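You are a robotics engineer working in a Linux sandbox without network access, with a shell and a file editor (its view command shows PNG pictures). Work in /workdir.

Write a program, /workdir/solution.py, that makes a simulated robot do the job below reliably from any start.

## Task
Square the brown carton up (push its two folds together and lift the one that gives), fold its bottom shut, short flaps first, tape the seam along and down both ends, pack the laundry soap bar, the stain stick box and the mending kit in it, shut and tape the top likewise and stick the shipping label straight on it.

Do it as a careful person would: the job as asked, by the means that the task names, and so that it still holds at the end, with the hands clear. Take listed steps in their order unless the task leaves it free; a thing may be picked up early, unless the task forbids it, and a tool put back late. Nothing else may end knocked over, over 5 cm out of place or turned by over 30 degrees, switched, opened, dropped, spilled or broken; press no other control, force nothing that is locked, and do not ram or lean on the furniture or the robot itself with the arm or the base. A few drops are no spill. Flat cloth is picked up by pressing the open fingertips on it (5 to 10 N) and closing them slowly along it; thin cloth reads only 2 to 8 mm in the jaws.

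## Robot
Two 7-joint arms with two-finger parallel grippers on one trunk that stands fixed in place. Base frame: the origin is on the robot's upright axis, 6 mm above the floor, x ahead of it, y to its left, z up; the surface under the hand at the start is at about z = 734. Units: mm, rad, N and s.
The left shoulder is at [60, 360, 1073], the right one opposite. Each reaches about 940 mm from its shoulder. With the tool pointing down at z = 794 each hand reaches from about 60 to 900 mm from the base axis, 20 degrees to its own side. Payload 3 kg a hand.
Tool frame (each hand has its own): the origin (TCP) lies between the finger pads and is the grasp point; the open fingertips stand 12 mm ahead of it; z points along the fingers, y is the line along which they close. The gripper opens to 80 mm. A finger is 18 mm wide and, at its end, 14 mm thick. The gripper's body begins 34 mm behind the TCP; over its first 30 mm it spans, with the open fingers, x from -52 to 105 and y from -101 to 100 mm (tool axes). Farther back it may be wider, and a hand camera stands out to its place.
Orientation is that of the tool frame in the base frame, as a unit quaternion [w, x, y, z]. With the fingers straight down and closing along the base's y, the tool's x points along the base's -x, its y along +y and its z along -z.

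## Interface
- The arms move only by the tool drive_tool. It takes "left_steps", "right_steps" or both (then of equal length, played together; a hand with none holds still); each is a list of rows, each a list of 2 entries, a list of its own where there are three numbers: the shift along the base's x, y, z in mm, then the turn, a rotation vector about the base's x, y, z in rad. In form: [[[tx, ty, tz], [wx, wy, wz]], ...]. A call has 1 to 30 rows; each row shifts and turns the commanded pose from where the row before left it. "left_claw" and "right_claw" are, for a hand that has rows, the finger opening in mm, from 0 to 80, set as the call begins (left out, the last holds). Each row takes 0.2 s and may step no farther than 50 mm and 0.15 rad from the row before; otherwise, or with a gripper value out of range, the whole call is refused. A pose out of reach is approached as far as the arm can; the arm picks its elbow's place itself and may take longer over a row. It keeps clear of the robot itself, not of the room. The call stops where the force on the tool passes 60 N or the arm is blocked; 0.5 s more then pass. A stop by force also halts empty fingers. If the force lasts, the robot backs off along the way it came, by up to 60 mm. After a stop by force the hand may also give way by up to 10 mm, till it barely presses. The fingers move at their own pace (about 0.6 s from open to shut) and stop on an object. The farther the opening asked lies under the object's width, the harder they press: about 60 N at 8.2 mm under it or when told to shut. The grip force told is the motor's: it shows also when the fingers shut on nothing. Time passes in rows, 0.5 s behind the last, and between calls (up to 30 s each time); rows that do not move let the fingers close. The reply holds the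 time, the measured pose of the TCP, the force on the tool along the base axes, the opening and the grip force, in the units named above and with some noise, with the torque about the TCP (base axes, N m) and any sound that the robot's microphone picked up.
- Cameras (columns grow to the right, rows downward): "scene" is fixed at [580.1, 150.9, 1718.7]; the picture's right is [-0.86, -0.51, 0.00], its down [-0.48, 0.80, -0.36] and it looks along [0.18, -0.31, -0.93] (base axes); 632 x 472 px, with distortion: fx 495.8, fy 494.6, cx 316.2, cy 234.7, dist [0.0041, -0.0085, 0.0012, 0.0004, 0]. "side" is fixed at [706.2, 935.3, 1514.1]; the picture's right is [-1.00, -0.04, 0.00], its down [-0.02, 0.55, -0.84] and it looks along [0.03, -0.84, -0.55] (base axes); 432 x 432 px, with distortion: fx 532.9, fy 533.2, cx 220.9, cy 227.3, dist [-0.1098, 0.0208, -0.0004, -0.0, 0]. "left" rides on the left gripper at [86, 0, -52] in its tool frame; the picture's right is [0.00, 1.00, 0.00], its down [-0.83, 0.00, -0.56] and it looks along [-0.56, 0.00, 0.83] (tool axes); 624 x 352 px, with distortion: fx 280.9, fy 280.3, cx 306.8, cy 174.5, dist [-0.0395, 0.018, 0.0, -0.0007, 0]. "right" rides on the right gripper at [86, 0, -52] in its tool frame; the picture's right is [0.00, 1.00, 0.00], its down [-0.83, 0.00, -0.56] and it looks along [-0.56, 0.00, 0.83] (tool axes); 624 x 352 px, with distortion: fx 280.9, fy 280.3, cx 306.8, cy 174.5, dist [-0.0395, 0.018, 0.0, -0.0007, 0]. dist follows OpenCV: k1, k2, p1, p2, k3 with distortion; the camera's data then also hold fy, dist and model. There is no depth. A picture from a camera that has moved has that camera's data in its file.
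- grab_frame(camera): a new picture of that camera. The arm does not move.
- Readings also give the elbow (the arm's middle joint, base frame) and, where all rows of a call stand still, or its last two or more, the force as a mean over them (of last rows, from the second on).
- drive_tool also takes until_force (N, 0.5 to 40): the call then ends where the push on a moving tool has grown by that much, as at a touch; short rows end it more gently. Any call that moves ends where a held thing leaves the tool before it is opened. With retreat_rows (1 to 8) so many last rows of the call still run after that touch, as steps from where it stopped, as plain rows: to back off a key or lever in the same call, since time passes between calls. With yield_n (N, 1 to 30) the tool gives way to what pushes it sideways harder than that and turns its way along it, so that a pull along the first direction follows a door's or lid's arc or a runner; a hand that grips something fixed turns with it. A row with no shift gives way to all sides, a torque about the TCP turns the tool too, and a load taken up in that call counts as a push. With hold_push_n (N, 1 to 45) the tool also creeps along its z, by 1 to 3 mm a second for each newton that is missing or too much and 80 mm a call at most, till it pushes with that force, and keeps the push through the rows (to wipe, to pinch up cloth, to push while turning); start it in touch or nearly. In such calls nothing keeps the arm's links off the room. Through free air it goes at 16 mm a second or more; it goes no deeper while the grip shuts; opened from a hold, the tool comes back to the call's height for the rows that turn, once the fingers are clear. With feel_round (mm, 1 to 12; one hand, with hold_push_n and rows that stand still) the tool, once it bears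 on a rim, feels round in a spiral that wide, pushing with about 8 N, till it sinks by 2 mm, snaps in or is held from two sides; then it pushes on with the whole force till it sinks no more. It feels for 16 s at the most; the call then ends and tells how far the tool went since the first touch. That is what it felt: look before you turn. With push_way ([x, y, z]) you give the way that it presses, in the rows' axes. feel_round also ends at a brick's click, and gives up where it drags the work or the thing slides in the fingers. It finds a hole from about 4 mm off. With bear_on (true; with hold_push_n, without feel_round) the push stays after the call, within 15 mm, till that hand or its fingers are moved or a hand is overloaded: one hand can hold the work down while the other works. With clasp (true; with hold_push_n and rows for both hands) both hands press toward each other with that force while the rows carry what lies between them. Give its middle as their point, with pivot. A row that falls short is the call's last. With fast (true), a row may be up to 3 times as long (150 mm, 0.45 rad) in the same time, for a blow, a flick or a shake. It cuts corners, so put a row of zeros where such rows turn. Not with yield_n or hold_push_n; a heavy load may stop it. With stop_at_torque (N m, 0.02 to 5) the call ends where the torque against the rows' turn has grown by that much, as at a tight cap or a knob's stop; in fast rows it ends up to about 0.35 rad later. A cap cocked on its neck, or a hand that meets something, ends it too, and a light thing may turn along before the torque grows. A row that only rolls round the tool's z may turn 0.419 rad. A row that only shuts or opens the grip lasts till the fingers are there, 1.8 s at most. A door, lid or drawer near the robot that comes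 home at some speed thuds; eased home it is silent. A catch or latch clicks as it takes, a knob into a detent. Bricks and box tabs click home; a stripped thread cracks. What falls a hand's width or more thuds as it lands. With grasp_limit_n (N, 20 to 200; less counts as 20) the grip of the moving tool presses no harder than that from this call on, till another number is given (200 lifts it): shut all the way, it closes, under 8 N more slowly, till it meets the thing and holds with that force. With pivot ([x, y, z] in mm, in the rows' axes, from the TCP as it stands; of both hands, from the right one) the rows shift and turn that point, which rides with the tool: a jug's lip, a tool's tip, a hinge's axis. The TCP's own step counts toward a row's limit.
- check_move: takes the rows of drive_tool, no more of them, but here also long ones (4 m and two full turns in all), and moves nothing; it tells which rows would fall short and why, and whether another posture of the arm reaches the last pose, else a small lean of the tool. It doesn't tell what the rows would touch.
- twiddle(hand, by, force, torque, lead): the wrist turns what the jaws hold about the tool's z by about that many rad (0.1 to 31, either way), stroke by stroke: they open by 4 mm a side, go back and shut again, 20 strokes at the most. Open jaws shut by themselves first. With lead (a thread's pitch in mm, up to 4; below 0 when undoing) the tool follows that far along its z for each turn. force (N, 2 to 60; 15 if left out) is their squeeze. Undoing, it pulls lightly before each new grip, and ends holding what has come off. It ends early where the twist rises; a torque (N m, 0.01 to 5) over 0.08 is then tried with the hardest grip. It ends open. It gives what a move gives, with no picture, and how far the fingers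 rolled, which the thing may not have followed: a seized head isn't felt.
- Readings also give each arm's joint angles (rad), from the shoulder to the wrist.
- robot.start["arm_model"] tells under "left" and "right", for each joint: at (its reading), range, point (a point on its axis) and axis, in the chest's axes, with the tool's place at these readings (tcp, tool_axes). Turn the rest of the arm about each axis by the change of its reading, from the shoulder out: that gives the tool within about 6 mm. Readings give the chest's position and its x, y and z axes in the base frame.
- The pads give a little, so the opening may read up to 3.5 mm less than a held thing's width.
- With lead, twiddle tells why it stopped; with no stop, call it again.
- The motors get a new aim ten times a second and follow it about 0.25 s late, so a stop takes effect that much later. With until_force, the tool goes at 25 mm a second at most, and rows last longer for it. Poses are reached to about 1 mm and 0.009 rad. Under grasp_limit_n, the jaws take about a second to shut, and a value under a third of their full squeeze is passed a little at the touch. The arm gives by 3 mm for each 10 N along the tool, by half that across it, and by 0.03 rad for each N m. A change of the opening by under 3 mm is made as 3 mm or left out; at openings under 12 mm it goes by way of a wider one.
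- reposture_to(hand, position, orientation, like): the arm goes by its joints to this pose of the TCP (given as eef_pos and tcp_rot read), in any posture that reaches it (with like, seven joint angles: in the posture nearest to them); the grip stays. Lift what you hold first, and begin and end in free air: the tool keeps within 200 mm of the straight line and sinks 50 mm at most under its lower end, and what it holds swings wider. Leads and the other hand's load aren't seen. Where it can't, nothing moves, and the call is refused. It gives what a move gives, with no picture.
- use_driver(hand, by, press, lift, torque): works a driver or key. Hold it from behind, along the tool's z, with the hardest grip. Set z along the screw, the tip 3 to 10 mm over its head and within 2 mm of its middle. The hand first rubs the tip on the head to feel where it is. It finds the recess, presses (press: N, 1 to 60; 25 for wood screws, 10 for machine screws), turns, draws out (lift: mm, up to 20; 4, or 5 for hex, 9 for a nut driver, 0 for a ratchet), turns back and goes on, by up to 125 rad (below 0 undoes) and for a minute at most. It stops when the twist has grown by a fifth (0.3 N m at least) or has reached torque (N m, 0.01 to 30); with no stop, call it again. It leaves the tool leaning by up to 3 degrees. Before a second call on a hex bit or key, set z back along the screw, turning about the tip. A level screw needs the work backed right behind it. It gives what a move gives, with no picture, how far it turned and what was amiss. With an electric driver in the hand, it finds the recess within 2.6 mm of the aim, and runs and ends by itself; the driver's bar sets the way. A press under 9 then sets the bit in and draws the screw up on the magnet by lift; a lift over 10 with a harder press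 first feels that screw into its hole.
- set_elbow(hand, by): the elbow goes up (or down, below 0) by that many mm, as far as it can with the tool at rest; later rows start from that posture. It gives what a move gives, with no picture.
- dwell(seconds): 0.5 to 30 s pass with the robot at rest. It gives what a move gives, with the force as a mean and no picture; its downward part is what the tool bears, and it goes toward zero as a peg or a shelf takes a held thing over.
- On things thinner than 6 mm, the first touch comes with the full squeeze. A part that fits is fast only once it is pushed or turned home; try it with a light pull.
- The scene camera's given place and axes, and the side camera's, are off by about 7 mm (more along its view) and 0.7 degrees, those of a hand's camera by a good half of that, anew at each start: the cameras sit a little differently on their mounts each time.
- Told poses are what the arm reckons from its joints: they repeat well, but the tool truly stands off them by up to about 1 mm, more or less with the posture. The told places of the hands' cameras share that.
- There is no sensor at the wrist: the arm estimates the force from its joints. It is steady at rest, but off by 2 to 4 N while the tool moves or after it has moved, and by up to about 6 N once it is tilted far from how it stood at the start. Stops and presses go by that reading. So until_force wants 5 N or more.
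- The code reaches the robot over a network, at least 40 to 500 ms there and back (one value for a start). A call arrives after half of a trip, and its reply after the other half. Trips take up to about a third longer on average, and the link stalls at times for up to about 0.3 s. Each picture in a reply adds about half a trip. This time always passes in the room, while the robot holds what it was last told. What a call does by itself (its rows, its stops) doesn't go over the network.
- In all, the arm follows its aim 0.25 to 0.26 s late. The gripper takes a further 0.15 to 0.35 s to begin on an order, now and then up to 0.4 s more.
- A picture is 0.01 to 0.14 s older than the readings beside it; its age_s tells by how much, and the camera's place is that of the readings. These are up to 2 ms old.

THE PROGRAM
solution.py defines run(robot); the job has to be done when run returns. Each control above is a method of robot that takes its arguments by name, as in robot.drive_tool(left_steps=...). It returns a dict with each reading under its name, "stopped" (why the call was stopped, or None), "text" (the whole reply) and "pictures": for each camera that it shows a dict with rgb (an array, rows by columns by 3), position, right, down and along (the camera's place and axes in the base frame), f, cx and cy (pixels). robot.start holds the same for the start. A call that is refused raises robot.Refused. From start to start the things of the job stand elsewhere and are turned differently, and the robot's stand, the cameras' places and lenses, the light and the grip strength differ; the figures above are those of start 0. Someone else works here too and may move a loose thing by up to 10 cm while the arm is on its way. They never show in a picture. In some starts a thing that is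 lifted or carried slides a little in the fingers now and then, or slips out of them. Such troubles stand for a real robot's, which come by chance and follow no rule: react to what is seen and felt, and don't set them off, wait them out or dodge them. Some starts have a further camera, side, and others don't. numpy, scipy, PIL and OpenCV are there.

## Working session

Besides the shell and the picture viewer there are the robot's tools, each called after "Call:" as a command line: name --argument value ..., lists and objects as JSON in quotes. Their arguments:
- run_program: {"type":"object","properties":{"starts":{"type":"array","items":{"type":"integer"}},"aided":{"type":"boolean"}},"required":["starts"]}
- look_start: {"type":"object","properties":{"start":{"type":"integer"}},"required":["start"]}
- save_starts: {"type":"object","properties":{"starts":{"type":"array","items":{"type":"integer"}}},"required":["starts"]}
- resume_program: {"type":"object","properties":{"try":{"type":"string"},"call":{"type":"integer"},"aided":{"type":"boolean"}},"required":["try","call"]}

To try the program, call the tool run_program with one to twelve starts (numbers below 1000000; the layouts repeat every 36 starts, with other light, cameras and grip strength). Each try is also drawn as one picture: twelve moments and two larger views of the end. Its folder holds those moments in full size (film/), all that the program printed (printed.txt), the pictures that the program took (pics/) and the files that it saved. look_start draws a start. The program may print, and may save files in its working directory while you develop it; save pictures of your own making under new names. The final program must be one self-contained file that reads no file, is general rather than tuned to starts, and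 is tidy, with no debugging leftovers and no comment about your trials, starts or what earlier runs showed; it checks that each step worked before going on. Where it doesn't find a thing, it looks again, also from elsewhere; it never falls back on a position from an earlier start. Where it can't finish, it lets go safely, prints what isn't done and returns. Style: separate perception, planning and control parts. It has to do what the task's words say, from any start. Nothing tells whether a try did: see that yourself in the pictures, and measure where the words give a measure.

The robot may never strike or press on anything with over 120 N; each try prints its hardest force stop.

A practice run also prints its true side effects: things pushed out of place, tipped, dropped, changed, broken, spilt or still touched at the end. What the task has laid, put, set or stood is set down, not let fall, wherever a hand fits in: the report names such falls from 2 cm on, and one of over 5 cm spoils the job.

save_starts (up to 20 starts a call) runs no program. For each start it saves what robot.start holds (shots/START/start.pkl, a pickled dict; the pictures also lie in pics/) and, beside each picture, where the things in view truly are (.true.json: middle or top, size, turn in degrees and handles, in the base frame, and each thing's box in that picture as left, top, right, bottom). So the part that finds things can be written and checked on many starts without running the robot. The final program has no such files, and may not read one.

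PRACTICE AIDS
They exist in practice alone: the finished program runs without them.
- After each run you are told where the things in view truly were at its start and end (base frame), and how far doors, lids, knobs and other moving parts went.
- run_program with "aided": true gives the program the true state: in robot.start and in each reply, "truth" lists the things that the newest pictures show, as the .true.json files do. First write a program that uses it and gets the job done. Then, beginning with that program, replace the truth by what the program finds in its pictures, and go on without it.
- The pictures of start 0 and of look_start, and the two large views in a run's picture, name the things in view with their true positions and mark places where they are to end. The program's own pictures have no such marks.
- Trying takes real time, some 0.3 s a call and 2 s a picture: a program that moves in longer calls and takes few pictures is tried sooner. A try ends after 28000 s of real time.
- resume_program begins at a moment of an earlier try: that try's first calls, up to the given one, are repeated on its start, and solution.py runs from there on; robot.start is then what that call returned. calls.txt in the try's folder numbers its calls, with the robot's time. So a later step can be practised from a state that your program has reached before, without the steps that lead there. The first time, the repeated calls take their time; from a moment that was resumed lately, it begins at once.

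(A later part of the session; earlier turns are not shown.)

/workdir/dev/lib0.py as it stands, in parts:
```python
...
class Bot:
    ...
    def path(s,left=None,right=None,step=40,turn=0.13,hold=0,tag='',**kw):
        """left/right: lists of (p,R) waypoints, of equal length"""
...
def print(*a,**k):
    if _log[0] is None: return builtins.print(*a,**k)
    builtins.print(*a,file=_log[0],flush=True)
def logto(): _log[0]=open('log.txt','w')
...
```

Call:
run_program --starts '[74,2]' --aided true

```text
start 74: the program ran to its end; ended at 123 s after 94 calls; force stops 0; side effects: pc stick broken; pc kit broken; picture: runs/027_start74/film.png
truly, at the start (base frame, mm): brown carton middle [602.0, -132.0, 735.0], turned -84.0 degrees; laundry soap bar middle [576.0, 73.0, 750.0], turned 175.0 degrees; brown carton inside top [557.0, -137.0, 821.0], turned -84.0 degrees; stain stick box middle [439.0, 116.0, 751.0], turned -74.0 degrees; mending kit middle [608.0, 188.0, 747.0], turned -167.0 degrees; shipping label middle [728.0, 148.0, 808.0], turned -100.0 degrees; brown carton back wall middle [618.0, -301.0, 744.0], turned to 178.0 degrees (shut 90.0, open 0.0); brown carton back bottom flap middle [525.0, -310.0, 744.0], turned to 0.0 degrees (shut 90.0, open 0.0); brown carton right wall middle [622.0, -336.0, 738.0], turned to 2.0 degrees (shut 90.0, open 0.0); brown carton back top flap middle [712.0, -292.0, 744.0], turned to 0.0 degrees (shut 90.0, open 0.0); brown carton left wall middle [598.0, -97.0, 741.0], turned to 2.0 degrees (shut 90.0, open 0.0); brown carton front bottom flap middle [508.0, -141.0, 735.0], turned to 0.0 degrees (shut 90.0, open 0.0); brown carton right bottom flap middle [532.0, -345.0, 738.0], turned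 to -0.0 degrees (shut 90.0, open 0.0); brown carton left bottom flap middle [509.0, -106.0, 741.0], turned to 0.0 degrees (shut 90.0, open 0.0); brown carton front top flap middle [695.0, -123.0, 735.0], turned to 0.0 degrees (shut 90.0, open 0.0); brown carton right top flap middle [711.0, -327.0, 738.0], turned to -0.0 degrees (shut 90.0, open 0.0)
truly, at the end (base frame, mm): brown carton middle [602.0, -132.0, 735.0], turned -84.0 degrees; laundry soap bar middle [576.0, 73.0, 750.0], turned 175.0 degrees; brown carton inside top [557.0, -137.0, 821.0], turned -84.0 degrees; stain stick box middle [438.0, 115.0, 751.0], turned -74.0 degrees; mending kit middle [609.0, 188.0, 747.0], turned -167.0 degrees; shipping label middle [728.0, 148.0, 808.0], turned -100.0 degrees; brown carton left bottom flap middle [509.0, -106.0, 741.0], turned to 0.0 degrees (shut 90.0, open 0.0); brown carton left wall middle [598.0, -97.0, 741.0], turned to 2.0 degrees (shut 90.0, open 0.0); brown carton front bottom flap middle [508.0, -141.0, 735.0], turned to 0.0 degrees (shut 90.0, open 0.0); brown carton back wall middle [618.0, -301.0, 744.0], turned to 178.0 degrees (shut 90.0, open 0.0); brown carton back bottom flap middle [525.0, -310.0, 744.0], turned to 0.0 degrees (shut 90.0, open 0.0); brown carton right wall middle [622.0, -336.0, 738.0], turned to 2.0 degrees (shut 90.0, open 0.0); brown carton back top flap middle [712.0, -292.0, 744.0], turned to 0.0 degrees (shut 90.0, open 0.0); brown carton right bottom flap middle [532.0, -345.0, 738.0], turned to -0.0 degrees (shut 90.0, open 0.0); label feeder middle [754.0, 144.0, 770.0], turned -100.0 degrees; brown carton left top flap middle [688.0, -88.0, 741.0], turned to 0.0 degrees (shut 90.0, open 0.0)
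truly, parts that move: brown carton back wall turns from 90 (shut) to 0 (open) degrees: 178 at the start, 178 to 178 on the way, 178 at the end; brown carton back bottom flap turns from 90 (shut) to 0 (open) degrees: 0 at the start, 0 to 0 on the way, 0 at the end; brown carton right wall turns from 90 (shut) to 0 (open) degrees: 2 at the start, 2 to 2 on the way, 2 at the end; brown carton back top flap turns from 90 (shut) to 0 (open) degrees: 0 at the start, 0 to 0 on the way, 0 at the end; brown carton left wall turns from 90 (shut) to 0 (open) degrees: 2 at the start, 2 to 2 on the way, 2 at the end; brown carton front bottom flap turns from 90 (shut) to 0 (open) degrees: 0 at the start, 0 to 0 on the way, 0 at the end; brown carton right bottom flap turns from 90 (shut) to 0 (open) degrees: -0 at the start, -0 to -0 on the way, -0 at the end; brown carton left bottom flap turns from 90 (shut) to 0 (open) degrees: 0 at the start, 0 to 0 on the way, 0 at the end

start 2: the program ran to its end; ended at 117 s after 94 calls; force stops 0; side effects: pc kit broken; picture: runs/027_start2/film.png
truly, at the start (base frame, mm): brown carton middle [602.0, -132.0, 735.0], turned -84.0 degrees; laundry soap bar middle [576.0, 73.0, 750.0], turned 175.0 degrees; brown carton inside top [557.0, -137.0, 821.0], turned -84.0 degrees; stain stick box middle [439.0, 116.0, 751.0], turned -74.0 degrees; mending kit middle [608.0, 188.0, 747.0], turned -167.0 degrees; shipping label middle [728.0, 148.0, 808.0], turned -100.0 degrees; brown carton back wall middle [618.0, -301.0, 744.0], turned to 178.0 degrees (shut 90.0, open 0.0); brown carton back top flap middle [712.0, -292.0, 744.0], turned to 0.0 degrees (shut 90.0, open 0.0); brown carton right wall middle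 [622.0, -336.0, 738.0], turned to 2.0 degrees (shut 90.0, open 0.0); brown carton back bottom flap middle [525.0, -310.0, 744.0], turned to 0.0 degrees (shut 90.0, open 0.0); brown carton right top flap middle [711.0, -327.0, 738.0], turned to -0.0 degrees (shut 90.0, open 0.0); brown carton right bottom flap middle [532.0, -345.0, 738.0], turned to -0.0 degrees (shut 90.0, open 0.0); brown carton left wall middle [598.0, -97.0, 741.0], turned to 2.0 degrees (shut 90.0, open 0.0); brown carton front top flap middle [695.0, -123.0, 735.0], turned to 0.0 degrees (shut 90.0, open 0.0); brown carton left top flap middle [688.0, -88.0, 741.0], turned to 0.0 degrees (shut 90.0, open 0.0); brown carton front bottom flap middle [508.0, -141.0, 735.0], turned to 0.0 degrees (shut 90.0, open 0.0)
truly, at the end (base frame, mm): brown carton middle [602.0, -132.0, 735.0], turned -84.0 degrees; laundry soap bar middle [576.0, 73.0, 750.0], turned 175.0 degrees; brown carton inside top [557.0, -137.0, 821.0], turned -84.0 degrees; stain stick box middle [439.0, 116.0, 751.0], turned -74.0 degrees; mending kit middle [608.0, 188.0, 747.0], turned -167.0 degrees; shipping label middle [728.0, 148.0, 808.0], turned -100.0 degrees; brown carton left bottom flap middle [509.0, -106.0, 741.0], turned to 0.0 degrees (shut 90.0, open 0.0); brown carton back wall middle [618.0, -301.0, 744.0], turned to 178.0 degrees (shut 90.0, open 0.0); brown carton left wall middle [598.0, -97.0, 741.0], turned to 2.0 degrees (shut 90.0, open 0.0); brown carton front bottom flap middle [508.0, -141.0, 735.0], turned to 0.0 degrees (shut 90.0, open 0.0); brown carton back top flap middle [712.0, -292.0, 744.0], turned to 0.0 degrees (shut 90.0, open 0.0); brown carton right wall middle [622.0, -336.0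, 738.0], turned to 2.0 degrees (shut 90.0, open 0.0); brown carton back bottom flap middle [525.0, -310.0, 744.0], turned to 0.0 degrees (shut 90.0, open 0.0); brown carton right top flap middle [711.0, -327.0, 738.0], turned to -0.0 degrees (shut 90.0, open 0.0); brown carton right bottom flap middle [532.0, -345.0, 738.0], turned to -0.0 degrees (shut 90.0, open 0.0); brown carton front top flap middle [695.0, -123.0, 735.0], turned to 0.0 degrees (shut 90.0, open 0.0)
truly, parts that move: brown carton back wall turns from 90 (shut) to 0 (open) degrees: 178 at the start, 178 to 178 on the way, 178 at the end; brown carton back top flap turns from 90 (shut) to 0 (open) degrees: 0 at the start, 0 to 0 on the way, 0 at the end; brown carton right wall turns from 90 (shut) to 0 (open) degrees: 2 at the start, 2 to 2 on the way, 2 at the end; brown carton back bottom flap turns from 90 (shut) to 0 (open) degrees: 0 at the start, 0 to 0 on the way, 0 at the end; brown carton right top flap turns from 90 (shut) to 0 (open) degrees: -0 at the start, -0 to -0 on the way, -0 at the end; brown carton right bottom flap turns from 90 (shut) to 0 (open) degrees: -0 at the start, -0 to -0 on the way, -0 at the end; brown carton left wall turns from 90 (shut) to 0 (open) degrees: 2 at the start, 2 to 2 on the way, 2 at the end; brown carton front top flap turns from 90 (shut) to 0 (open) degrees: 0 at the start, 0 to 0 on the way, 0 at the end
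```

```bash
cd /workdir && cat $(./last 2)/log.txt $(./last)/log.txt
```

```text
[85.0, 52.0, 28.0]
55  55.0 0.0 
0 {'grasp_limit_n': 20} 49.6 17.1 | 47.8 16.1 | 47.8 15.9 | 47.8 16.0 
55  54.8 0.0 
0 {'grasp_limit_n': 20} 47.6 16.4 | 47.6 16.4 | 47.6 16.7 | 47.6 15.8 ['heard: crack']
55  54.6 0.1 
0 {'grasp_limit_n': 20} 47.4 16.0 | 47.4 16.6 | 47.4 16.8 | 47.4 16.5 
55  55.4 0.1 
49  49.4 0.0 | 49.4 0.1 | 49.4 0.0 | 49.4 0.0 
55  55.4 0.0 
49  48.6 0.5 | 48.6 0.4 | 48.6 1.1 | 48.6 0.5 
70  69.6 0.0 
0  47.2 16.6 | 47.2 16.8 | 47.2 16.8 | 47.2 16.4 
70  70.2 0.1 
0  47.0 16.9 | 47.0 17.1 | 47.0 16.8 | 47.0 16.5 
70  70.0 0.1 
0  47.0 16.5 | 47.0 16.5 | 47.0 15.7 | 47.0 16.1 
57  57.0 0.0 
51  51.0 0.1 | 51.0 0.0 | 51.0 0.1 | 51.0 0.1 
70  70.0 0.0 
[100.0, 36.0, 36.0]
39  40.8 0.0 
0 {'grasp_limit_n': 20} 34.2 15.4 | 33.8 15.7 | 33.8 16.2 | 33.8 16.3 
39  38.8 0.1 
0 {'grasp_limit_n': 20} 33.8 16.0 | 33.6 16.7 | 33.6 16.5 | 33.6 16.2 
39  38.8 0.0 
0 {'grasp_limit_n': 20} 33.4 16.1 | 33.4 16.8 | 33.4 16.4 | 33.4 16.4 
39  39.4 0.0 
33  33.6 14.4 | 33.0 3.4 | 33.0 3.5 | 33.0 3.6 
39  39.0 0.0 
33  33.2 0.8 | 33.2 0.7 | 33.2 1.3 | 33.2 0.9 
54  54.2 0.0 
0  32.4 17.9 | 32.4 17.8 | 32.4 18.0 | 32.4 18.2 
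54  54.4 0.1 
0  32.4 17.3 | 32.4 17.6 | 32.4 17.5 | 32.4 17.6 
54  54.4 0.0 
0  32.4 17.4 | 32.4 18.4 | 32.4 17.9 | 32.4 18.3 
41  41.4 0.1 
35  35.4 0.1 | 35.4 0.0 | 35.4 0.0 | 35.4 0.1 
54  54.4 0.1 
[85.0, 52.0, 28.0]
55  55.0 0.0 
0 {'grasp_limit_n': 20} 48.0 17.2 | 45.9 16.4 | 45.9 16.1 | 45.9 15.8 ['heard: crack']
55  54.9 0.1 
0 {'grasp_limit_n': 20} 45.3 16.4 | 45.3 16.7 | 45.3 16.6 | 45.3 17.2 
55  55.4 0.1 
0 {'grasp_limit_n': 20} 45.0 17.5 | 44.8 17.1 | 44.8 16.8 | 44.8 17.0 
55  54.7 0.0 
49  48.8 0.1 | 48.8 0.1 | 48.8 0.1 | 48.8 0.1 
55  54.7 0.0 
49  48.8 0.1 | 48.8 0.0 | 48.8 0.1 | 48.8 0.0 
70  69.8 0.0 
0  44.6 17.7 | 44.6 17.7 | 44.6 17.5 | 44.6 17.3 
70  69.6 0.1 
0  44.6 18.2 | 44.5 17.3 | 44.5 17.3 | 44.5 17.8 
70  70.6 0.1 
0  44.5 18.0 | 44.5 17.1 | 44.5 17.5 | 44.5 18.0 
57  57.4 0.0 
51  51.4 0.0 | 51.4 0.0 | 51.4 0.1 | 51.4 0.0 
70  70.4 0.0 
[100.0, 36.0, 36.0]
39  38.6 0.1 
0 {'grasp_limit_n': 20} 33.3 15.9 | 32.3 16.3 | 32.3 16.3 | 32.3 15.9 
39  39.4 0.2 
0 {'grasp_limit_n': 20} 32.0 17.4 | 32.0 16.9 | 32.0 17.1 | 32.0 17.1 ['heard: crack']
39  39.0 0.1 
0 {'grasp_limit_n': 20} 31.7 17.7 | 31.7 17.3 | 31.7 16.8 | 31.7 17.5 
39  38.7 0.1 
33  32.6 0.1 | 32.6 0.0 | 32.6 0.0 | 32.6 0.2 
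39  38.7 0.1 
33  32.6 0.0 | 32.6 0.0 | 32.6 0.1 | 32.6 0.1 
54  53.8 0.0 
0  31.4 17.4 | 31.4 17.5 | 31.4 17.8 | 31.4 17.6 
54  54.4 0.1 
0  31.4 17.6 | 31.2 17.8 | 31.2 18.1 | 31.4 17.9 
54  54.2 0.0 
0  31.2 18.7 | 31.2 17.7 | 31.2 18.2 | 31.2 18.6 
41  41.3 0.0 
35  35.2 0.1 | 35.2 0.1 | 35.2 0.2 | 35.2 0.1 
54  54.2 0.2 
```

```bash
cd /workdir
cat > dev/e10.py <<'EOF'
def run(robot):
    logto(); b=Bot(robot); h='left'
    def g(w,n=0,**kw):
        r=robot.drive_tool(left_steps=[[[0,0,0],[0,0,0]]],left_claw=w,**kw); o=[r]
        for i in range(n): o.append(robot.dwell(seconds=.5))
        b.last=o[-1]; print(f'{w:.1f}:',' | '.join(f"{r['left_finger_gap']}"+(f" F{r['left_grasp_force']}" if r['left_grasp_force']>.3 else '') for r in o),[l for r in o for l in r['text'].split('\n') if 'heard' in l] or '',end='  ')
        return o[-1]['left_grasp_force']
    for w in (55.2,55.4,55.6,55.8): g(60); g(w)
    print()
    g(70,grasp_limit_n=20)
    for w in (55.2,55.4,55.6,55.8): g(60); g(w)
    print()
    for w in (55.2,55.4,55.6,55.8): g(w+4); g(w)
    print()
    for name,W in (('mending kit',52),('stain stick box',36)):
        t=b.T[name]; a=(t['yaw']+90)%180-90; R=rz(rad(a))@DOWN; p=A(*t['centre']); p[2]=t['foot_top_z'][0]+18; print(t['size'])
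        b.path(**{h:[(b.cmd[h][0]+Z*80,None),(p+Z*100,R),(p,R)],h+'_claw':W+18},tag=None,grasp_limit_n=200 if W==52 else 20)
        for w in np.arange(W+.2,W-2,-.2):
            g(W+5); f=g(float(w),1); print()
            if f>2.5: break
        b.rel(h,Z*60,hold=3,tag=None); robot.dwell(seconds=5); b.rel(h,X*60,hold=3,tag=None); print(b.gap(h),b.last['left_grasp_force'],b.F(h),b.T[name]['centre'],b.T[name]['tilt']); b.path(left=[(p+Z*60,R),(p,R)],tag=None)
        g(W+18)
EOF
./mk dev/e10.py
```

```text
(no output)
```

Call:
run_program --starts '[74,2]' --aided true

```text
start 74: the program ran to its end; ended at 121 s after 88 calls; force stops 0; side effects: pc stick broken; picture: runs/028_start74/film.png
truly, at the start (base frame, mm): brown carton middle [602.0, -132.0, 735.0], turned -84.0 degrees; laundry soap bar middle [576.0, 73.0, 750.0], turned 175.0 degrees; brown carton inside top [557.0, -137.0, 821.0], turned -84.0 degrees; stain stick box middle [439.0, 116.0, 751.0], turned -74.0 degrees; mending kit middle [608.0, 188.0, 747.0], turned -167.0 degrees; shipping label middle [728.0, 148.0, 808.0], turned -100.0 degrees; brown carton back wall middle [618.0, -301.0, 744.0], turned to 178.0 degrees (shut 90.0, open 0.0); brown carton back bottom flap middle [525.0, -310.0, 744.0], turned to 0.0 degrees (shut 90.0, open 0.0); brown carton right wall middle [622.0, -336.0, 738.0], turned to 2.0 degrees (shut 90.0, open 0.0); brown carton back top flap middle [712.0, -292.0, 744.0], turned to 0.0 degrees (shut 90.0, open 0.0); brown carton left wall middle [598.0, -97.0, 741.0], turned to 2.0 degrees (shut 90.0, open 0.0); brown carton front bottom flap middle [508.0, -141.0, 735.0], turned to 0.0 degrees (shut 90.0, open 0.0); brown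 carton right bottom flap middle [532.0, -345.0, 738.0], turned to -0.0 degrees (shut 90.0, open 0.0); brown carton left bottom flap middle [509.0, -106.0, 741.0], turned to 0.0 degrees (shut 90.0, open 0.0); brown carton front top flap middle [695.0, -123.0, 735.0], turned to 0.0 degrees (shut 90.0, open 0.0); brown carton right top flap middle [711.0, -327.0, 738.0], turned to -0.0 degrees (shut 90.0, open 0.0)
truly, at the end (base frame, mm): brown carton middle [602.0, -132.0, 735.0], turned -84.0 degrees; laundry soap bar middle [576.0, 73.0, 750.0], turned 175.0 degrees; brown carton inside top [557.0, -137.0, 821.0], turned -84.0 degrees; stain stick box middle [438.0, 116.0, 751.0], turned -74.0 degrees; mending kit middle [601.0, 187.0, 747.0], turned -175.0 degrees; shipping label middle [731.0, 149.0, 808.0], turned -101.0 degrees; brown carton left bottom flap middle [509.0, -106.0, 741.0], turned to 0.0 degrees (shut 90.0, open 0.0); brown carton left wall middle [598.0, -97.0, 741.0], turned to 2.0 degrees (shut 90.0, open 0.0); brown carton front bottom flap middle [508.0, -141.0, 735.0], turned to 0.0 degrees (shut 90.0, open 0.0); brown carton back wall middle [618.0, -301.0, 744.0], turned to 178.0 degrees (shut 90.0, open 0.0); brown carton back bottom flap middle [525.0, -310.0, 744.0], turned to 0.0 degrees (shut 90.0, open 0.0); brown carton right wall middle [622.0, -336.0, 738.0], turned to 2.0 degrees (shut 90.0, open 0.0); brown carton back top flap middle [712.0, -292.0, 744.0], turned to 0.0 degrees (shut 90.0, open 0.0); brown carton right bottom flap middle [532.0, -345.0, 738.0], turned to -0.0 degrees (shut 90.0, open 0.0); brown carton left top flap middle [688.0, -88.0, 741.0], turned to 0.0 degrees (shut 90.0, open 0.0); label feeder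 middle [756.0, 144.0, 770.0], turned -101.0 degrees
truly, parts that move: brown carton back wall turns from 90 (shut) to 0 (open) degrees: 178 at the start, 178 to 178 on the way, 178 at the end; brown carton back bottom flap turns from 90 (shut) to 0 (open) degrees: 0 at the start, 0 to 0 on the way, 0 at the end; brown carton right wall turns from 90 (shut) to 0 (open) degrees: 2 at the start, 2 to 2 on the way, 2 at the end; brown carton back top flap turns from 90 (shut) to 0 (open) degrees: 0 at the start, 0 to 0 on the way, 0 at the end; brown carton left wall turns from 90 (shut) to 0 (open) degrees: 2 at the start, 2 to 2 on the way, 2 at the end; brown carton front bottom flap turns from 90 (shut) to 0 (open) degrees: 0 at the start, 0 to 0 on the way, 0 at the end; brown carton right bottom flap turns from 90 (shut) to 0 (open) degrees: -0 at the start, -0 to -0 on the way, -0 at the end; brown carton left bottom flap turns from 90 (shut) to 0 (open) degrees: 0 at the start, 0 to 0 on the way, 0 at the end

start 2: the program ran to its end; ended at 116 s after 88 calls; force stops 0; side effects: none; picture: runs/028_start2/film.png
truly, at the start (base frame, mm): brown carton middle [602.0, -132.0, 735.0], turned -84.0 degrees; laundry soap bar middle [576.0, 73.0, 750.0], turned 175.0 degrees; brown carton inside top [557.0, -137.0, 821.0], turned -84.0 degrees; stain stick box middle [439.0, 116.0, 751.0], turned -74.0 degrees; mending kit middle [608.0, 188.0, 747.0], turned -167.0 degrees; shipping label middle [728.0, 148.0, 808.0], turned -100.0 degrees; brown carton back wall middle [618.0, -301.0, 744.0], turned to 178.0 degrees (shut 90.0, open 0.0); brown carton back top flap middle [712.0, -292.0, 744.0], turned to 0.0 degrees (shut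 90.0, open 0.0); brown carton right wall middle [622.0, -336.0, 738.0], turned to 2.0 degrees (shut 90.0, open 0.0); brown carton back bottom flap middle [525.0, -310.0, 744.0], turned to 0.0 degrees (shut 90.0, open 0.0); brown carton right top flap middle [711.0, -327.0, 738.0], turned to -0.0 degrees (shut 90.0, open 0.0); brown carton right bottom flap middle [532.0, -345.0, 738.0], turned to -0.0 degrees (shut 90.0, open 0.0); brown carton left wall middle [598.0, -97.0, 741.0], turned to 2.0 degrees (shut 90.0, open 0.0); brown carton front top flap middle [695.0, -123.0, 735.0], turned to 0.0 degrees (shut 90.0, open 0.0); brown carton left top flap middle [688.0, -88.0, 741.0], turned to 0.0 degrees (shut 90.0, open 0.0); brown carton front bottom flap middle [508.0, -141.0, 735.0], turned to 0.0 degrees (shut 90.0, open 0.0)
truly, at the end (base frame, mm): brown carton middle [602.0, -132.0, 735.0], turned -84.0 degrees; laundry soap bar middle [576.0, 73.0, 750.0], turned 175.0 degrees; brown carton inside top [557.0, -137.0, 821.0], turned -84.0 degrees; stain stick box middle [439.0, 60.0, 751.0], turned -96.0 degrees; mending kit middle [592.0, 184.0, 747.0], turned -167.0 degrees; shipping label middle [728.0, 148.0, 808.0], turned -100.0 degrees; brown carton left bottom flap middle [509.0, -106.0, 741.0], turned to 0.0 degrees (shut 90.0, open 0.0); brown carton back wall middle [618.0, -301.0, 744.0], turned to 178.0 degrees (shut 90.0, open 0.0); brown carton left wall middle [598.0, -97.0, 741.0], turned to 2.0 degrees (shut 90.0, open 0.0); brown carton front bottom flap middle [508.0, -141.0, 735.0], turned to 0.0 degrees (shut 90.0, open 0.0); brown carton back top flap middle [712.0, -292.0, 744.0], turned to 0.0 degrees (shut 90.0, open 0.0);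 brown carton right wall middle [622.0, -336.0, 738.0], turned to 2.0 degrees (shut 90.0, open 0.0); brown carton back bottom flap middle [525.0, -310.0, 744.0], turned to 0.0 degrees (shut 90.0, open 0.0); brown carton right top flap middle [711.0, -327.0, 738.0], turned to -0.0 degrees (shut 90.0, open 0.0); brown carton right bottom flap middle [532.0, -345.0, 738.0], turned to -0.0 degrees (shut 90.0, open 0.0); brown carton front top flap middle [695.0, -123.0, 735.0], turned to 0.0 degrees (shut 90.0, open 0.0)
truly, parts that move: brown carton back wall turns from 90 (shut) to 0 (open) degrees: 178 at the start, 178 to 178 on the way, 178 at the end; brown carton back top flap turns from 90 (shut) to 0 (open) degrees: 0 at the start, 0 to 0 on the way, 0 at the end; brown carton right wall turns from 90 (shut) to 0 (open) degrees: 2 at the start, 2 to 2 on the way, 2 at the end; brown carton back bottom flap turns from 90 (shut) to 0 (open) degrees: 0 at the start, 0 to 0 on the way, 0 at the end; brown carton right top flap turns from 90 (shut) to 0 (open) degrees: -0 at the start, -0 to -0 on the way, -0 at the end; brown carton right bottom flap turns from 90 (shut) to 0 (open) degrees: -0 at the start, -0 to -0 on the way, -0 at the end; brown carton left wall turns from 90 (shut) to 0 (open) degrees: 2 at the start, 2 to 2 on the way, 2 at the end; brown carton front top flap turns from 90 (shut) to 0 (open) degrees: 0 at the start, 0 to 0 on the way, 0 at the end
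```

```bash
cd /workdir && cat $(./last 2)/log.txt $(./last)/log.txt
```

```text
60.0: 60.0 
55.2: 55.0 
60.0: 60.0 
55.4: 55.0 
60.0: 60.0 
55.6: 56.0 
60.0: 60.0 
55.8: 56.0 

70.0: 70.0 
60.0: 61.0 
55.2: 55.0 
60.0: 60.0 
55.4: 57.0 
60.0: 60.0 
55.6: 57.0 
60.0: 60.0 
55.8: 57.0 

59.2: 60.0 
55.2: 54.0 
59.4: 59.0 
55.4: 55.0 
59.6: 60.0 
55.6: 57.0 
59.8: 60.0 
55.8: 57.0 

[85.0, 52.0, 28.0]
57.0: 57.0 
52.2: 52.0 | 52.0 

57.0: 57.0 
52.0: 52.0 | 52.0 

57.0: 57.0 
51.8: 52.0 | 52.0 

57.0: 57.0 
51.6: 52.0 | 52.0 

57.0: 57.0 
51.4: 51.6 F3.1 | 51.6 F3.7 

51.6 3.8 [-3.9 -0.6 -3.3] [652.0, 186.0, 801.0] 7
70.0: 69.6 
[100.0, 36.0, 36.0]
41.0: 41.8 
36.2: 35.8 | 35.8 

41.0: 40.8 
36.0: 34.8 | 34.8 

41.0: 40.8 
35.8: 34.8 | 34.8 

41.0: 40.8 
35.6: 34.8 | 34.8 

41.0: 40.8 
35.4: 35.0 | 35.0 

41.0: 41.0 
35.2: 35.6 | 35.6 

41.0: 40.4 
35.0: 34.4 | 34.4 

41.0: 40.4 
34.8: 34.4 | 34.4 

41.0: 40.4 
34.6: 34.8 | 34.8 

41.0: 40.8 
34.4: 34.8 | 34.8 

41.0: 40.8 
34.2: 33.6 | 33.6 

41.0: 40.8 
34.0: 34.8 | 34.8 

34.8 0.0 [-0.3  0.4 -2.2] [438.0, 60.0, 751.0] 0
54.0: 53.8 
60.0: 60.0 
55.2: 55.0 
60.0: 60.0 
55.4: 55.0 
60.0: 60.0 
55.6: 56.0 
60.0: 60.0 
55.8: 56.0 

70.0: 70.1 
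60.0: 60.0 
55.2: 55.0 
60.0: 60.0 
55.4: 55.0 
60.0: 60.0 
55.6: 56.0 
60.0: 60.0 
55.8: 56.0 

59.2: 59.0 
55.2: 55.0 
59.4: 59.0 
55.4: 55.0 
59.6: 60.0 
55.6: 56.0 
59.8: 60.0 
55.8: 56.0 

[85.0, 52.0, 28.0]
57.0: 57.0 
52.2: 52.2 F0.6 | 52.2 

57.0: 57.1 
52.0: 52.2 | 52.2 F0.5 

57.0: 57.1 
51.8: 52.2 | 52.2 

57.0: 57.1 
51.6: 51.8 F1.7 | 51.8 F2.2 

57.0: 56.8 
51.4: 51.2 F7.4 | 51.2 F6.6 

53.0 9.8 [-15.8   4.1   0.7] [657.0, 190.0, 805.0] 4
70.0: 69.8 
[100.0, 36.0, 36.0]
41.0: 40.6 
36.2: 36.8 | 36.8 

41.0: 40.8 
36.0: 36.2 F1.1 | 36.2 F1.2 

41.0: 41.1 
35.8: 36.2 | 36.2 

41.0: 41.1 
35.6: 35.8 F2.2 | 35.8 F2.0 

41.0: 40.8 
35.4: 33.4 F24.0 | 35.0 ['heard: crack']

41.0: 41.0 
35.2: 35.0 | 35.0 

41.0: 41.0 
35.0: 35.0 | 35.0 

41.0: 41.0 
34.8: 35.0 | 35.0 

41.0: 41.0 
34.6: 35.0 | 35.0 

41.0: 41.0 
34.4: 33.9 | 33.9 

41.0: 41.0 
34.2: 33.9 | 33.9 

41.0: 41.0 
34.0: 35.0 | 35.0 

35.0 0.1 [-2.4  2.9  0.5] [438.0, 116.0, 751.0] 0
54.0: 54.1 
```

```bash
cd /workdir && cat > dev/e10.py <<'EOF'
def run(robot):
    logto(); b=Bot(robot); h='left'
    def g(w,**kw):
        b.last=r=robot.drive_tool(left_steps=[[[0,0,0],[0,0,0]]],left_claw=w,**kw)
        return r['left_finger_gap'],r['left_grasp_force'],'crack' in r['text']
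    for name,W in (('mending kit',52),('stain stick box',36),('laundry soap bar',50)):
        for k in range(2):
            t=b.T[name]; a=(t['yaw']+90)%180-90; R=rz(rad(a))@DOWN; p=A(*t['centre']); p[2]=t['foot_top_z'][0]+22
            b.path(**{h:[(p+Z*130,R)],h+'_claw':W+18},tag=None,hold=3); b.pic('left')
        t=b.T[name]; a=(t['yaw']+90)%180-90; R=rz(rad(a))@DOWN; p=A(*t['centre']); p[2]=t['foot_top_z'][0]+22
        b.path(left=[(p+Z*100,R),(p,R)],tag=None); print(name,t['size'])
        for w in np.repeat(np.arange(-.2,-1.5,-.1),2):
            g0=g(W+4)[0]; g1,f,c=g(float(W+w)); print(f'{-w:.1f}:{g0-W-4:+.1f}>{W-g1:.1f}/{f}',end=' ')
            if f>15 and W!=50 or c: break
        r=robot.dwell(seconds=1); print('END',r['left_finger_gap'],r['left_grasp_force'])
        g(W+18); b.rel(h,Z*130,tag=None)
EOF
./mk dev/e10.py
```

```text
(no output)
```

Call:
run_program --starts '[74,5,9]' --aided true

```text
start 74: the program ran to its end; ended at 174 s after 132 calls; force stops 0; side effects: pc stick broken; pc kit broken; picture: runs/029_start74/film.png
truly, at the start (base frame, mm): brown carton middle [602.0, -132.0, 735.0], turned -84.0 degrees; laundry soap bar middle [576.0, 73.0, 750.0], turned 175.0 degrees; brown carton inside top [557.0, -137.0, 821.0], turned -84.0 degrees; stain stick box middle [439.0, 116.0, 751.0], turned -74.0 degrees; mending kit middle [608.0, 188.0, 747.0], turned -167.0 degrees; shipping label middle [728.0, 148.0, 808.0], turned -100.0 degrees; brown carton back wall middle [618.0, -301.0, 744.0], turned to 178.0 degrees (shut 90.0, open 0.0); brown carton back bottom flap middle [525.0, -310.0, 744.0], turned to 0.0 degrees (shut 90.0, open 0.0); brown carton right wall middle [622.0, -336.0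, 738.0], turned to 2.0 degrees (shut 90.0, open 0.0); brown carton back top flap middle [712.0, -292.0, 744.0], turned to 0.0 degrees (shut 90.0, open 0.0); brown carton left wall middle [598.0, -97.0, 741.0], turned to 2.0 degrees (shut 90.0, open 0.0); brown carton front bottom flap middle [508.0, -141.0, 735.0], turned to 0.0 degrees (shut 90.0, open 0.0); brown carton right bottom flap middle [532.0, -345.0, 738.0], turned to -0.0 degrees (shut 90.0, open 0.0); brown carton left bottom flap middle [509.0, -106.0, 741.0], turned to 0.0 degrees (shut 90.0, open 0.0); brown carton front top flap middle [695.0, -123.0, 735.0], turned to 0.0 degrees (shut 90.0, open 0.0); brown carton right top flap middle [711.0, -327.0, 738.0], turned to -0.0 degrees (shut 90.0, open 0.0)
truly, at the end (base frame, mm): brown carton middle [602.0, -132.0, 735.0], turned -84.0 degrees; laundry soap bar middle [576.0, 73.0, 750.0], turned 175.0 degrees; brown carton inside top [557.0, -137.0, 821.0], turned -84.0 degrees; stain stick box middle [438.0, 115.0, 751.0], turned -74.0 degrees; mending kit middle [609.0, 188.0, 747.0], turned -167.0 degrees; shipping label middle [728.0, 148.0, 808.0], turned -100.0 degrees; brown carton left wall middle [598.0, -97.0, 741.0], turned to 2.0 degrees (shut 90.0, open 0.0); label feeder middle [754.0, 144.0, 770.0], turned -100.0 degrees; brown carton left bottom flap middle [509.0, -106.0, 741.0], turned to 0.0 degrees (shut 90.0, open 0.0); brown carton left top flap middle [688.0, -88.0, 741.0], turned to 0.0 degrees (shut 90.0, open 0.0); brown carton front bottom flap middle [508.0, -141.0, 735.0], turned to 0.0 degrees (shut 90.0, open 0.0); brown carton front top flap middle [695.0, -123.0, 735.0], turned to 0.0 degrees (shut 90.0, open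 0.0); brown carton back wall middle [618.0, -301.0, 744.0], turned to 178.0 degrees (shut 90.0, open 0.0); brown carton back bottom flap middle [525.0, -310.0, 744.0], turned to 0.0 degrees (shut 90.0, open 0.0); brown carton right wall middle [622.0, -336.0, 738.0], turned to 2.0 degrees (shut 90.0, open 0.0); brown carton back top flap middle [712.0, -292.0, 744.0], turned to 0.0 degrees (shut 90.0, open 0.0)
truly, parts that move: brown carton back wall turns from 90 (shut) to 0 (open) degrees: 178 at the start, 178 to 178 on the way, 178 at the end; brown carton back bottom flap turns from 90 (shut) to 0 (open) degrees: 0 at the start, 0 to 0 on the way, 0 at the end; brown carton right wall turns from 90 (shut) to 0 (open) degrees: 2 at the start, 2 to 2 on the way, 2 at the end; brown carton back top flap turns from 90 (shut) to 0 (open) degrees: 0 at the start, 0 to 0 on the way, 0 at the end; brown carton left wall turns from 90 (shut) to 0 (open) degrees: 2 at the start, 2 to 2 on the way, 2 at the end; brown carton front bottom flap turns from 90 (shut) to 0 (open) degrees: 0 at the start, 0 to 0 on the way, 0 at the end; brown carton right bottom flap turns from 90 (shut) to 0 (open) degrees: -0 at the start, -0 to -0 on the way, -0 at the end; brown carton left bottom flap turns from 90 (shut) to 0 (open) degrees: 0 at the start, 0 to 0 on the way, 0 at the end

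start 5: the program ran to its end; ended at 183 s after 140 calls; force stops 1, the hardest at 73 N; side effects: none; picture: runs/029_start5/film.png
truly, at the start (base frame, mm): brown carton middle [677.0, -107.0, 746.0], turned -87.0 degrees; laundry soap bar middle [543.0, 58.0, 761.0], turned 34.0 degrees; brown carton inside top [633.0, -109.0, 832.0], turned -87.0 degrees; stain stick box middle [539.0, 174.0, 762.0], turned -4.0 degrees; mending kit middle [695.0, 101.0, 758.0], turned 112.0 degrees; shipping label middle [794.0, 155.0, 819.0], turned -87.0 degrees; brown carton back bottom flap middle [592.0, -281.0, 755.0], turned to 0.0 degrees (shut 90.0, open 0.0); brown carton right bottom flap middle [598.0, -316.0, 749.0], turned to -0.0 degrees (shut 90.0, open 0.0); brown carton back wall middle [686.0, -276.0, 755.0], turned to 178.0 degrees (shut 90.0, open 0.0); brown carton front bottom flap middle [583.0, -111.0, 746.0], turned to 0.0 degrees (shut 90.0, open 0.0); brown carton left bottom flap middle [586.0, -76.0, 752.0], turned to 0.0 degrees (shut 90.0, open 0.0); brown carton right wall middle [687.0, -312.0, 749.0], turned to 2.0 degrees (shut 90.0, open 0.0); brown carton left wall middle [675.0, -71.0, 752.0], turned to 2.0 degrees (shut 90.0, open 0.0); brown carton back top flap middle [779.0, -272.0, 755.0], turned to 0.0 degrees (shut 90.0, open 0.0); label feeder middle [820.0, 156.0, 781.0], turned -87.0 degrees; brown carton right top flap middle [777.0, -307.0, 749.0], turned to -0.0 degrees (shut 90.0, open 0.0)
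truly, at the end (base frame, mm): brown carton middle [677.0, -107.0, 746.0], turned -87.0 degrees; laundry soap bar middle [540.0, 59.0, 761.0], turned 34.0 degrees; brown carton inside top [633.0, -109.0, 832.0], turned -87.0 degrees; stain stick box middle [539.0, 175.0, 762.0], turned -4.0 degrees; mending kit middle [695.0, 101.0, 758.0], turned 112.0 degrees; shipping label middle [794.0, 155.0, 819.0], turned -87.0 degrees; brown carton left bottom flap middle [586.0, -76.0, 752.0], turned to 0.0 degrees (shut 90.0, open 0.0); brown carton front bottom flap middle [583.0, -111.0, 746.0], turned to 0.0 degrees (shut 90.0, open 0.0); brown carton left wall middle [675.0, -71.0, 752.0], turned to 2.0 degrees (shut 90.0, open 0.0); brown carton left top flap middle [765.0, -67.0, 752.0], turned to 0.0 degrees (shut 90.0, open 0.0); brown carton front top flap middle [771.0, -102.0, 746.0], turned to 0.0 degrees (shut 90.0, open 0.0); label feeder middle [820.0, 156.0, 781.0], turned -87.0 degrees; brown carton back bottom flap middle [592.0, -281.0, 755.0], turned to 0.0 degrees (shut 90.0, open 0.0); brown carton right bottom flap middle [598.0, -316.0, 749.0], turned to -0.0 degrees (shut 90.0, open 0.0); brown carton back wall middle [686.0, -276.0, 755.0], turned to 178.0 degrees (shut 90.0, open 0.0); brown carton right wall middle [687.0, -312.0, 749.0], turned to 2.0 degrees (shut 90.0, open 0.0)
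truly, parts that move: brown carton back bottom flap turns from 90 (shut) to 0 (open) degrees: 0 at the start, 0 to 0 on the way, 0 at the end; brown carton right bottom flap turns from 90 (shut) to 0 (open) degrees: -0 at the start, -0 to -0 on the way, -0 at the end; brown carton back wall turns from 90 (shut) to 0 (open) degrees: 178 at the start, 178 to 178 on the way, 178 at the end; brown carton front bottom flap turns from 90 (shut) to 0 (open) degrees: 0 at the start, 0 to 0 on the way, 0 at the end; brown carton left bottom flap turns from 90 (shut) to 0 (open) degrees: 0 at the start, 0 to 0 on the way, 0 at the end; brown carton right wall turns from 90 (shut) to 0 (open) degrees: 2 at the start, 2 to 2 on the way, 2 at the end; brown carton left wall turns from 90 (shut) to 0 (open) degrees: 2 at the start, 2 to 2 on the way, 2 at the end; brown carton back top flap turns from 90 (shut) to 0 (open) degrees: 0 at the start, 0 to 0 on the way, 0 at the end

start 9: the program ran to its end; ended at 190 s after 136 calls; force stops 1, the hardest at 74 N; side effects: none; picture: runs/029_start9/film.png
truly, at the start (base frame, mm): brown carton middle [779.0, -244.0, 745.0], turned -98.0 degrees; laundry soap bar middle [642.0, -48.0, 760.0], turned 124.0 degrees; brown carton inside top [734.0, -237.0, 831.0], turned -98.0 degrees; stain stick box middle [631.0, 48.0, 761.0], turned -7.0 degrees; mending kit middle [745.0, -24.0, 757.0], turned -82.0 degrees; shipping label middle [837.0, 18.0, 818.0], turned -95.0 degrees; brown carton front bottom flap middle [686.0, -230.0, 745.0], turned to 0.0 degrees (shut 90.0, open 0.0); brown carton left bottom flap middle [695.0, -196.0, 752.0], turned to 0.0 degrees (shut 90.0, open 0.0); brown carton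 back bottom flap middle [661.0, -398.0, 755.0], turned to 0.0 degrees (shut 90.0, open 0.0); brown carton right bottom flap middle [660.0, -434.0, 748.0], turned to -0.0 degrees (shut 90.0, open 0.0); label feeder middle [863.0, 16.0, 780.0], turned -95.0 degrees; brown carton left wall middle [784.0, -209.0, 752.0], turned to 2.0 degrees (shut 90.0, open 0.0)
truly, at the end (base frame, mm): brown carton middle [779.0, -244.0, 745.0], turned -98.0 degrees; laundry soap bar middle [643.0, -51.0, 760.0], turned 123.0 degrees; brown carton inside top [734.0, -237.0, 831.0], turned -98.0 degrees; stain stick box middle [631.0, 48.0, 761.0], turned -7.0 degrees; mending kit middle [745.0, -24.0, 757.0], turned -82.0 degrees; shipping label middle [837.0, 18.0, 818.0], turned -95.0 degrees; brown carton left bottom flap middle [695.0, -196.0, 752.0], turned to 0.0 degrees (shut 90.0, open 0.0); brown carton front bottom flap middle [686.0, -230.0, 745.0], turned to 0.0 degrees (shut 90.0, open 0.0); brown carton left wall middle [784.0, -209.0, 752.0], turned to 2.0 degrees (shut 90.0, open 0.0); label feeder middle [863.0, 16.0, 780.0], turned -95.0 degrees; brown carton left top flap middle [873.0, -222.0, 752.0], turned to 0.0 degrees (shut 90.0, open 0.0); brown carton front top flap middle [871.0, -257.0, 745.0], turned to 0.0 degrees (shut 90.0, open 0.0); brown carton back bottom flap middle [661.0, -398.0, 755.0], turned to 0.0 degrees (shut 90.0, open 0.0); brown carton back wall middle [754.0, -412.0, 755.0], turned to 178.0 degrees (shut 90.0, open 0.0); brown carton right bottom flap middle [660.0, -434.0, 748.0], turned to -0.0 degrees (shut 90.0, open 0.0); brown carton right wall middle [749.0, -447.0, 748.0], turned to 2.0 degrees (shut 90.0, open 0.0)
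truly, parts that move: brown carton front bottom flap turns from 90 (shut) to 0 (open) degrees: 0 at the start, 0 to 0 on the way, 0 at the end; brown carton left bottom flap turns from 90 (shut) to 0 (open) degrees: 0 at the start, 0 to 0 on the way, 0 at the end; brown carton back bottom flap turns from 90 (shut) to 0 (open) degrees: 0 at the start, 0 to 0 on the way, 0 at the end; brown carton right bottom flap turns from 90 (shut) to 0 (open) degrees: -0 at the start, -0 to -0 on the way, -0 at the end; brown carton left wall turns from 90 (shut) to 0 (open) degrees: 2 at the start, 2 to 2 on the way, 2 at the end; brown carton left top flap turns from 90 (shut) to 0 (open) degrees: 0 at the start, 0 to 0 on the way, 0 at the end; brown carton front top flap turns from 90 (shut) to 0 (open) degrees: 0 at the start, 0 to 0 on the way, 0 at the end; brown carton back wall turns from 90 (shut) to 0 (open) degrees: 178 at the start, 178 to 178 on the way, 178 at the end
```

```bash
cd /workdir && for d in runs/029*; do echo $d; cat $d/log.txt; done
```

```text
runs/029_start5
mending kit [85.0, 52.0, 28.0]
0.2:-0.4>0.3/0.0
0.2:-0.4>0.3/0.1
0.3:-0.4>0.3/0.0
0.3:-0.4>0.3/0.0
0.4:-0.4>0.3/0.1
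0.4:-0.4>0.3/0.0
0.5:-0.4>0.3/0.1
0.5:-0.4>0.3/0.1
0.6:-0.4>0.3/0.1
0.6:-0.4>0.3/0.0
0.7:-0.4>0.3/0.0
0.7:-0.4>0.3/0.1
0.8:-0.4>0.3/0.0
0.8:-0.4>0.3/0.1
0.9:-0.4>0.3/0.1
0.9:-0.4>0.3/0.1
1.0:-0.4>1.4/0.0
1.0:-0.4>1.4/0.0
1.1:-0.4>1.4/0.1
1.1:-0.4>1.4/0.0
1.2:-0.4>1.4/0.0
1.2:-0.4>1.4/0.0
1.3:-0.4>1.4/0.0
1.3:-0.4>1.4/0.1
1.4:-0.4>1.4/0.1
1.4:-0.4>1.4/0.1
END 50.6 0.1
stain stick box [100.0, 36.0, 36.0]
0.2:-0.4>-0.2/2.2
0.2:+0.1>-0.2/0.1
0.3:+0.1>0.0/4.5
0.3:+0.0>-0.2/0.8
0.4:+0.1>0.0/5.1
0.4:+0.0>0.7/50.2
END 35.3 50.5
laundry soap bar [95.0, 50.0, 34.0]
0.2:+0.4>0.0/4.7
0.2:+0.2>-0.2/0.1
0.3:+0.2>0.0/4.6
0.3:+0.2>-0.2/0.1
0.4:+0.2>0.0/5.2
0.4:+0.2>0.0/53.1
0.5:+0.0>0.0/52.8
0.5:+0.0>0.0/31.4
0.6:+0.0>0.0/15.5
0.6:+0.0>0.0/15.4
0.7:+0.0>0.0/15.4
0.7:+0.0>0.0/15.7
0.8:+0.0>0.0/15.9
0.8:+0.0>0.0/16.1
0.9:+0.0>0.0/16.4
0.9:+0.0>0.0/16.4
1.0:+0.0>0.0/16.1
1.0:+0.0>0.0/15.9
1.1:+0.0>0.0/15.9
1.1:+0.0>0.0/15.8
1.2:+0.0>0.0/16.2
1.2:+0.0>0.0/15.5
1.3:+0.0>0.0/15.9
1.3:+0.0>0.0/15.6
1.4:+0.0>0.0/15.8
1.4:+0.0>0.0/16.2
END 50.0 15.8
runs/029_start74
mending kit [85.0, 52.0, 28.0]
0.2:+0.0>-0.2/0.2
0.2:+0.0>0.0/0.1
0.3:+0.0>0.0/0.0
0.3:+0.0>0.0/0.1
0.4:+0.0>0.0/0.0
0.4:+0.0>0.0/0.1
0.5:+0.0>0.3/1.6
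0.5:-0.3>0.2/0.7
0.6:-0.2>0.3/2.1
0.6:-0.3>0.8/6.8
0.7:+0.2>0.3/1.8
0.7:-0.3>0.8/6.6
0.8:+0.2>1.0/7.2
0.8:+0.2>1.0/6.9
0.9:+0.2>1.0/6.9
0.9:+0.0>1.0/6.9
1.0:+0.2>0.6/0.1
END 51.4 0.0
stain stick box [100.0, 36.0, 36.0]
0.2:+0.3>0.2/1.3
0.2:-0.2>0.0/0.5
0.3:+0.0>0.0/0.1
0.3:+0.0>0.0/0.1
0.4:+0.0>0.0/0.1
0.4:+0.0>0.0/0.0
0.5:+0.0>0.2/2.3
0.5:-0.2>0.0/0.5
0.6:+0.0>0.2/2.4
0.6:-0.2>0.6/7.5
0.7:+0.3>2.7/23.8
END 35.0 0.1
laundry soap bar [95.0, 50.0, 34.0]
0.2:+0.1>-0.1/0.2
0.2:+0.1>-0.1/0.0
0.3:+0.1>-0.1/0.0
0.3:+0.1>-0.1/0.1
0.4:+0.1>-0.1/0.1
0.4:+0.1>-0.1/0.0
0.5:+0.1>0.1/15.3
0.5:+0.1>0.1/15.7
0.6:+0.1>0.1/18.8
0.6:+0.1>0.1/18.6
0.7:+0.1>0.1/18.3
0.7:+0.1>0.1/19.0
0.8:+0.1>0.1/18.7
0.8:+0.1>0.1/18.6
0.9:+0.1>0.1/18.5
0.9:+0.1>0.1/18.6
1.0:+0.1>0.1/18.7
1.0:+0.1>0.1/18.5
1.1:+0.1>0.1/19.0
1.1:+0.1>0.1/18.3
1.2:+0.1>0.1/18.9
1.2:+0.1>0.1/18.5
1.3:+0.1>0.1/18.4
1.3:+0.1>0.1/18.5
1.4:+0.1>0.1/18.5
1.4:+0.1>0.1/18.6
END 49.9 18.0
runs/029_start9
mending kit [85.0, 52.0, 28.0]
0.2:+0.1>-0.5/1.9
0.2:+0.1>-0.1/0.1
0.3:+0.1>0.8/0.1
0.3:+0.1>0.8/0.0
0.4:+0.1>0.8/0.0
0.4:+0.1>0.8/0.0
0.5:+0.1>0.8/0.1
0.5:+0.1>0.8/0.0
0.6:+0.1>0.8/0.1
0.6:+0.1>0.8/0.2
0.7:+0.1>0.8/0.0
0.7:+0.1>0.8/0.1
0.8:+0.1>0.8/0.0
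0.8:+0.1>0.8/0.1
0.9:+0.1>0.8/0.0
0.9:+0.1>0.8/0.1
1.0:+0.1>0.8/0.0
1.0:+0.1>0.8/0.0
1.1:+0.1>0.8/0.0
1.1:+0.1>0.8/0.1
1.2:+0.1>0.8/0.0
1.2:+0.1>0.8/0.0
1.3:+0.1>1.8/0.1
1.3:+0.1>1.8/0.0
1.4:+0.1>1.8/0.1
1.4:+0.1>1.8/0.0
END 50.2 0.1
stain stick box [100.0, 36.0, 36.0]
0.2:+0.3>-0.3/0.1
0.2:+0.3>-0.3/0.1
0.3:+0.3>0.0/3.8
0.3:+0.3>0.4/46.0
END 35.6 45.7
laundry soap bar [95.0, 50.0, 34.0]
0.2:-0.5>-0.2/2.9
0.2:+0.1>-0.2/46.3
0.3:+0.1>-0.2/46.7
0.3:+0.1>-0.2/47.0
0.4:+0.1>-0.2/13.2
0.4:+0.1>-0.2/13.8
0.5:+0.1>-0.2/14.0
0.5:+0.1>-0.2/14.1
0.6:+0.1>-0.2/18.5
0.6:+0.1>-0.2/18.8
0.7:+0.1>-0.2/18.5
0.7:+0.1>-0.2/18.0
0.8:+0.1>-0.2/19.0
0.8:+0.1>-0.2/19.0
0.9:+0.1>-0.2/18.2
0.9:+0.1>-0.2/19.1
1.0:+0.1>-0.2/18.6
1.0:+0.1>-0.2/18.5
1.1:+0.1>-0.2/18.8
1.1:+0.1>-0.2/18.7
1.2:+0.1>-0.2/18.8
1.2:+0.1>-0.2/18.4
1.3:+0.1>-0.2/18.7
1.3:+0.1>-0.2/18.7
1.4:+0.1>-0.2/19.1
1.4:+0.1>-0.2/18.4
END 50.2 18.6
```

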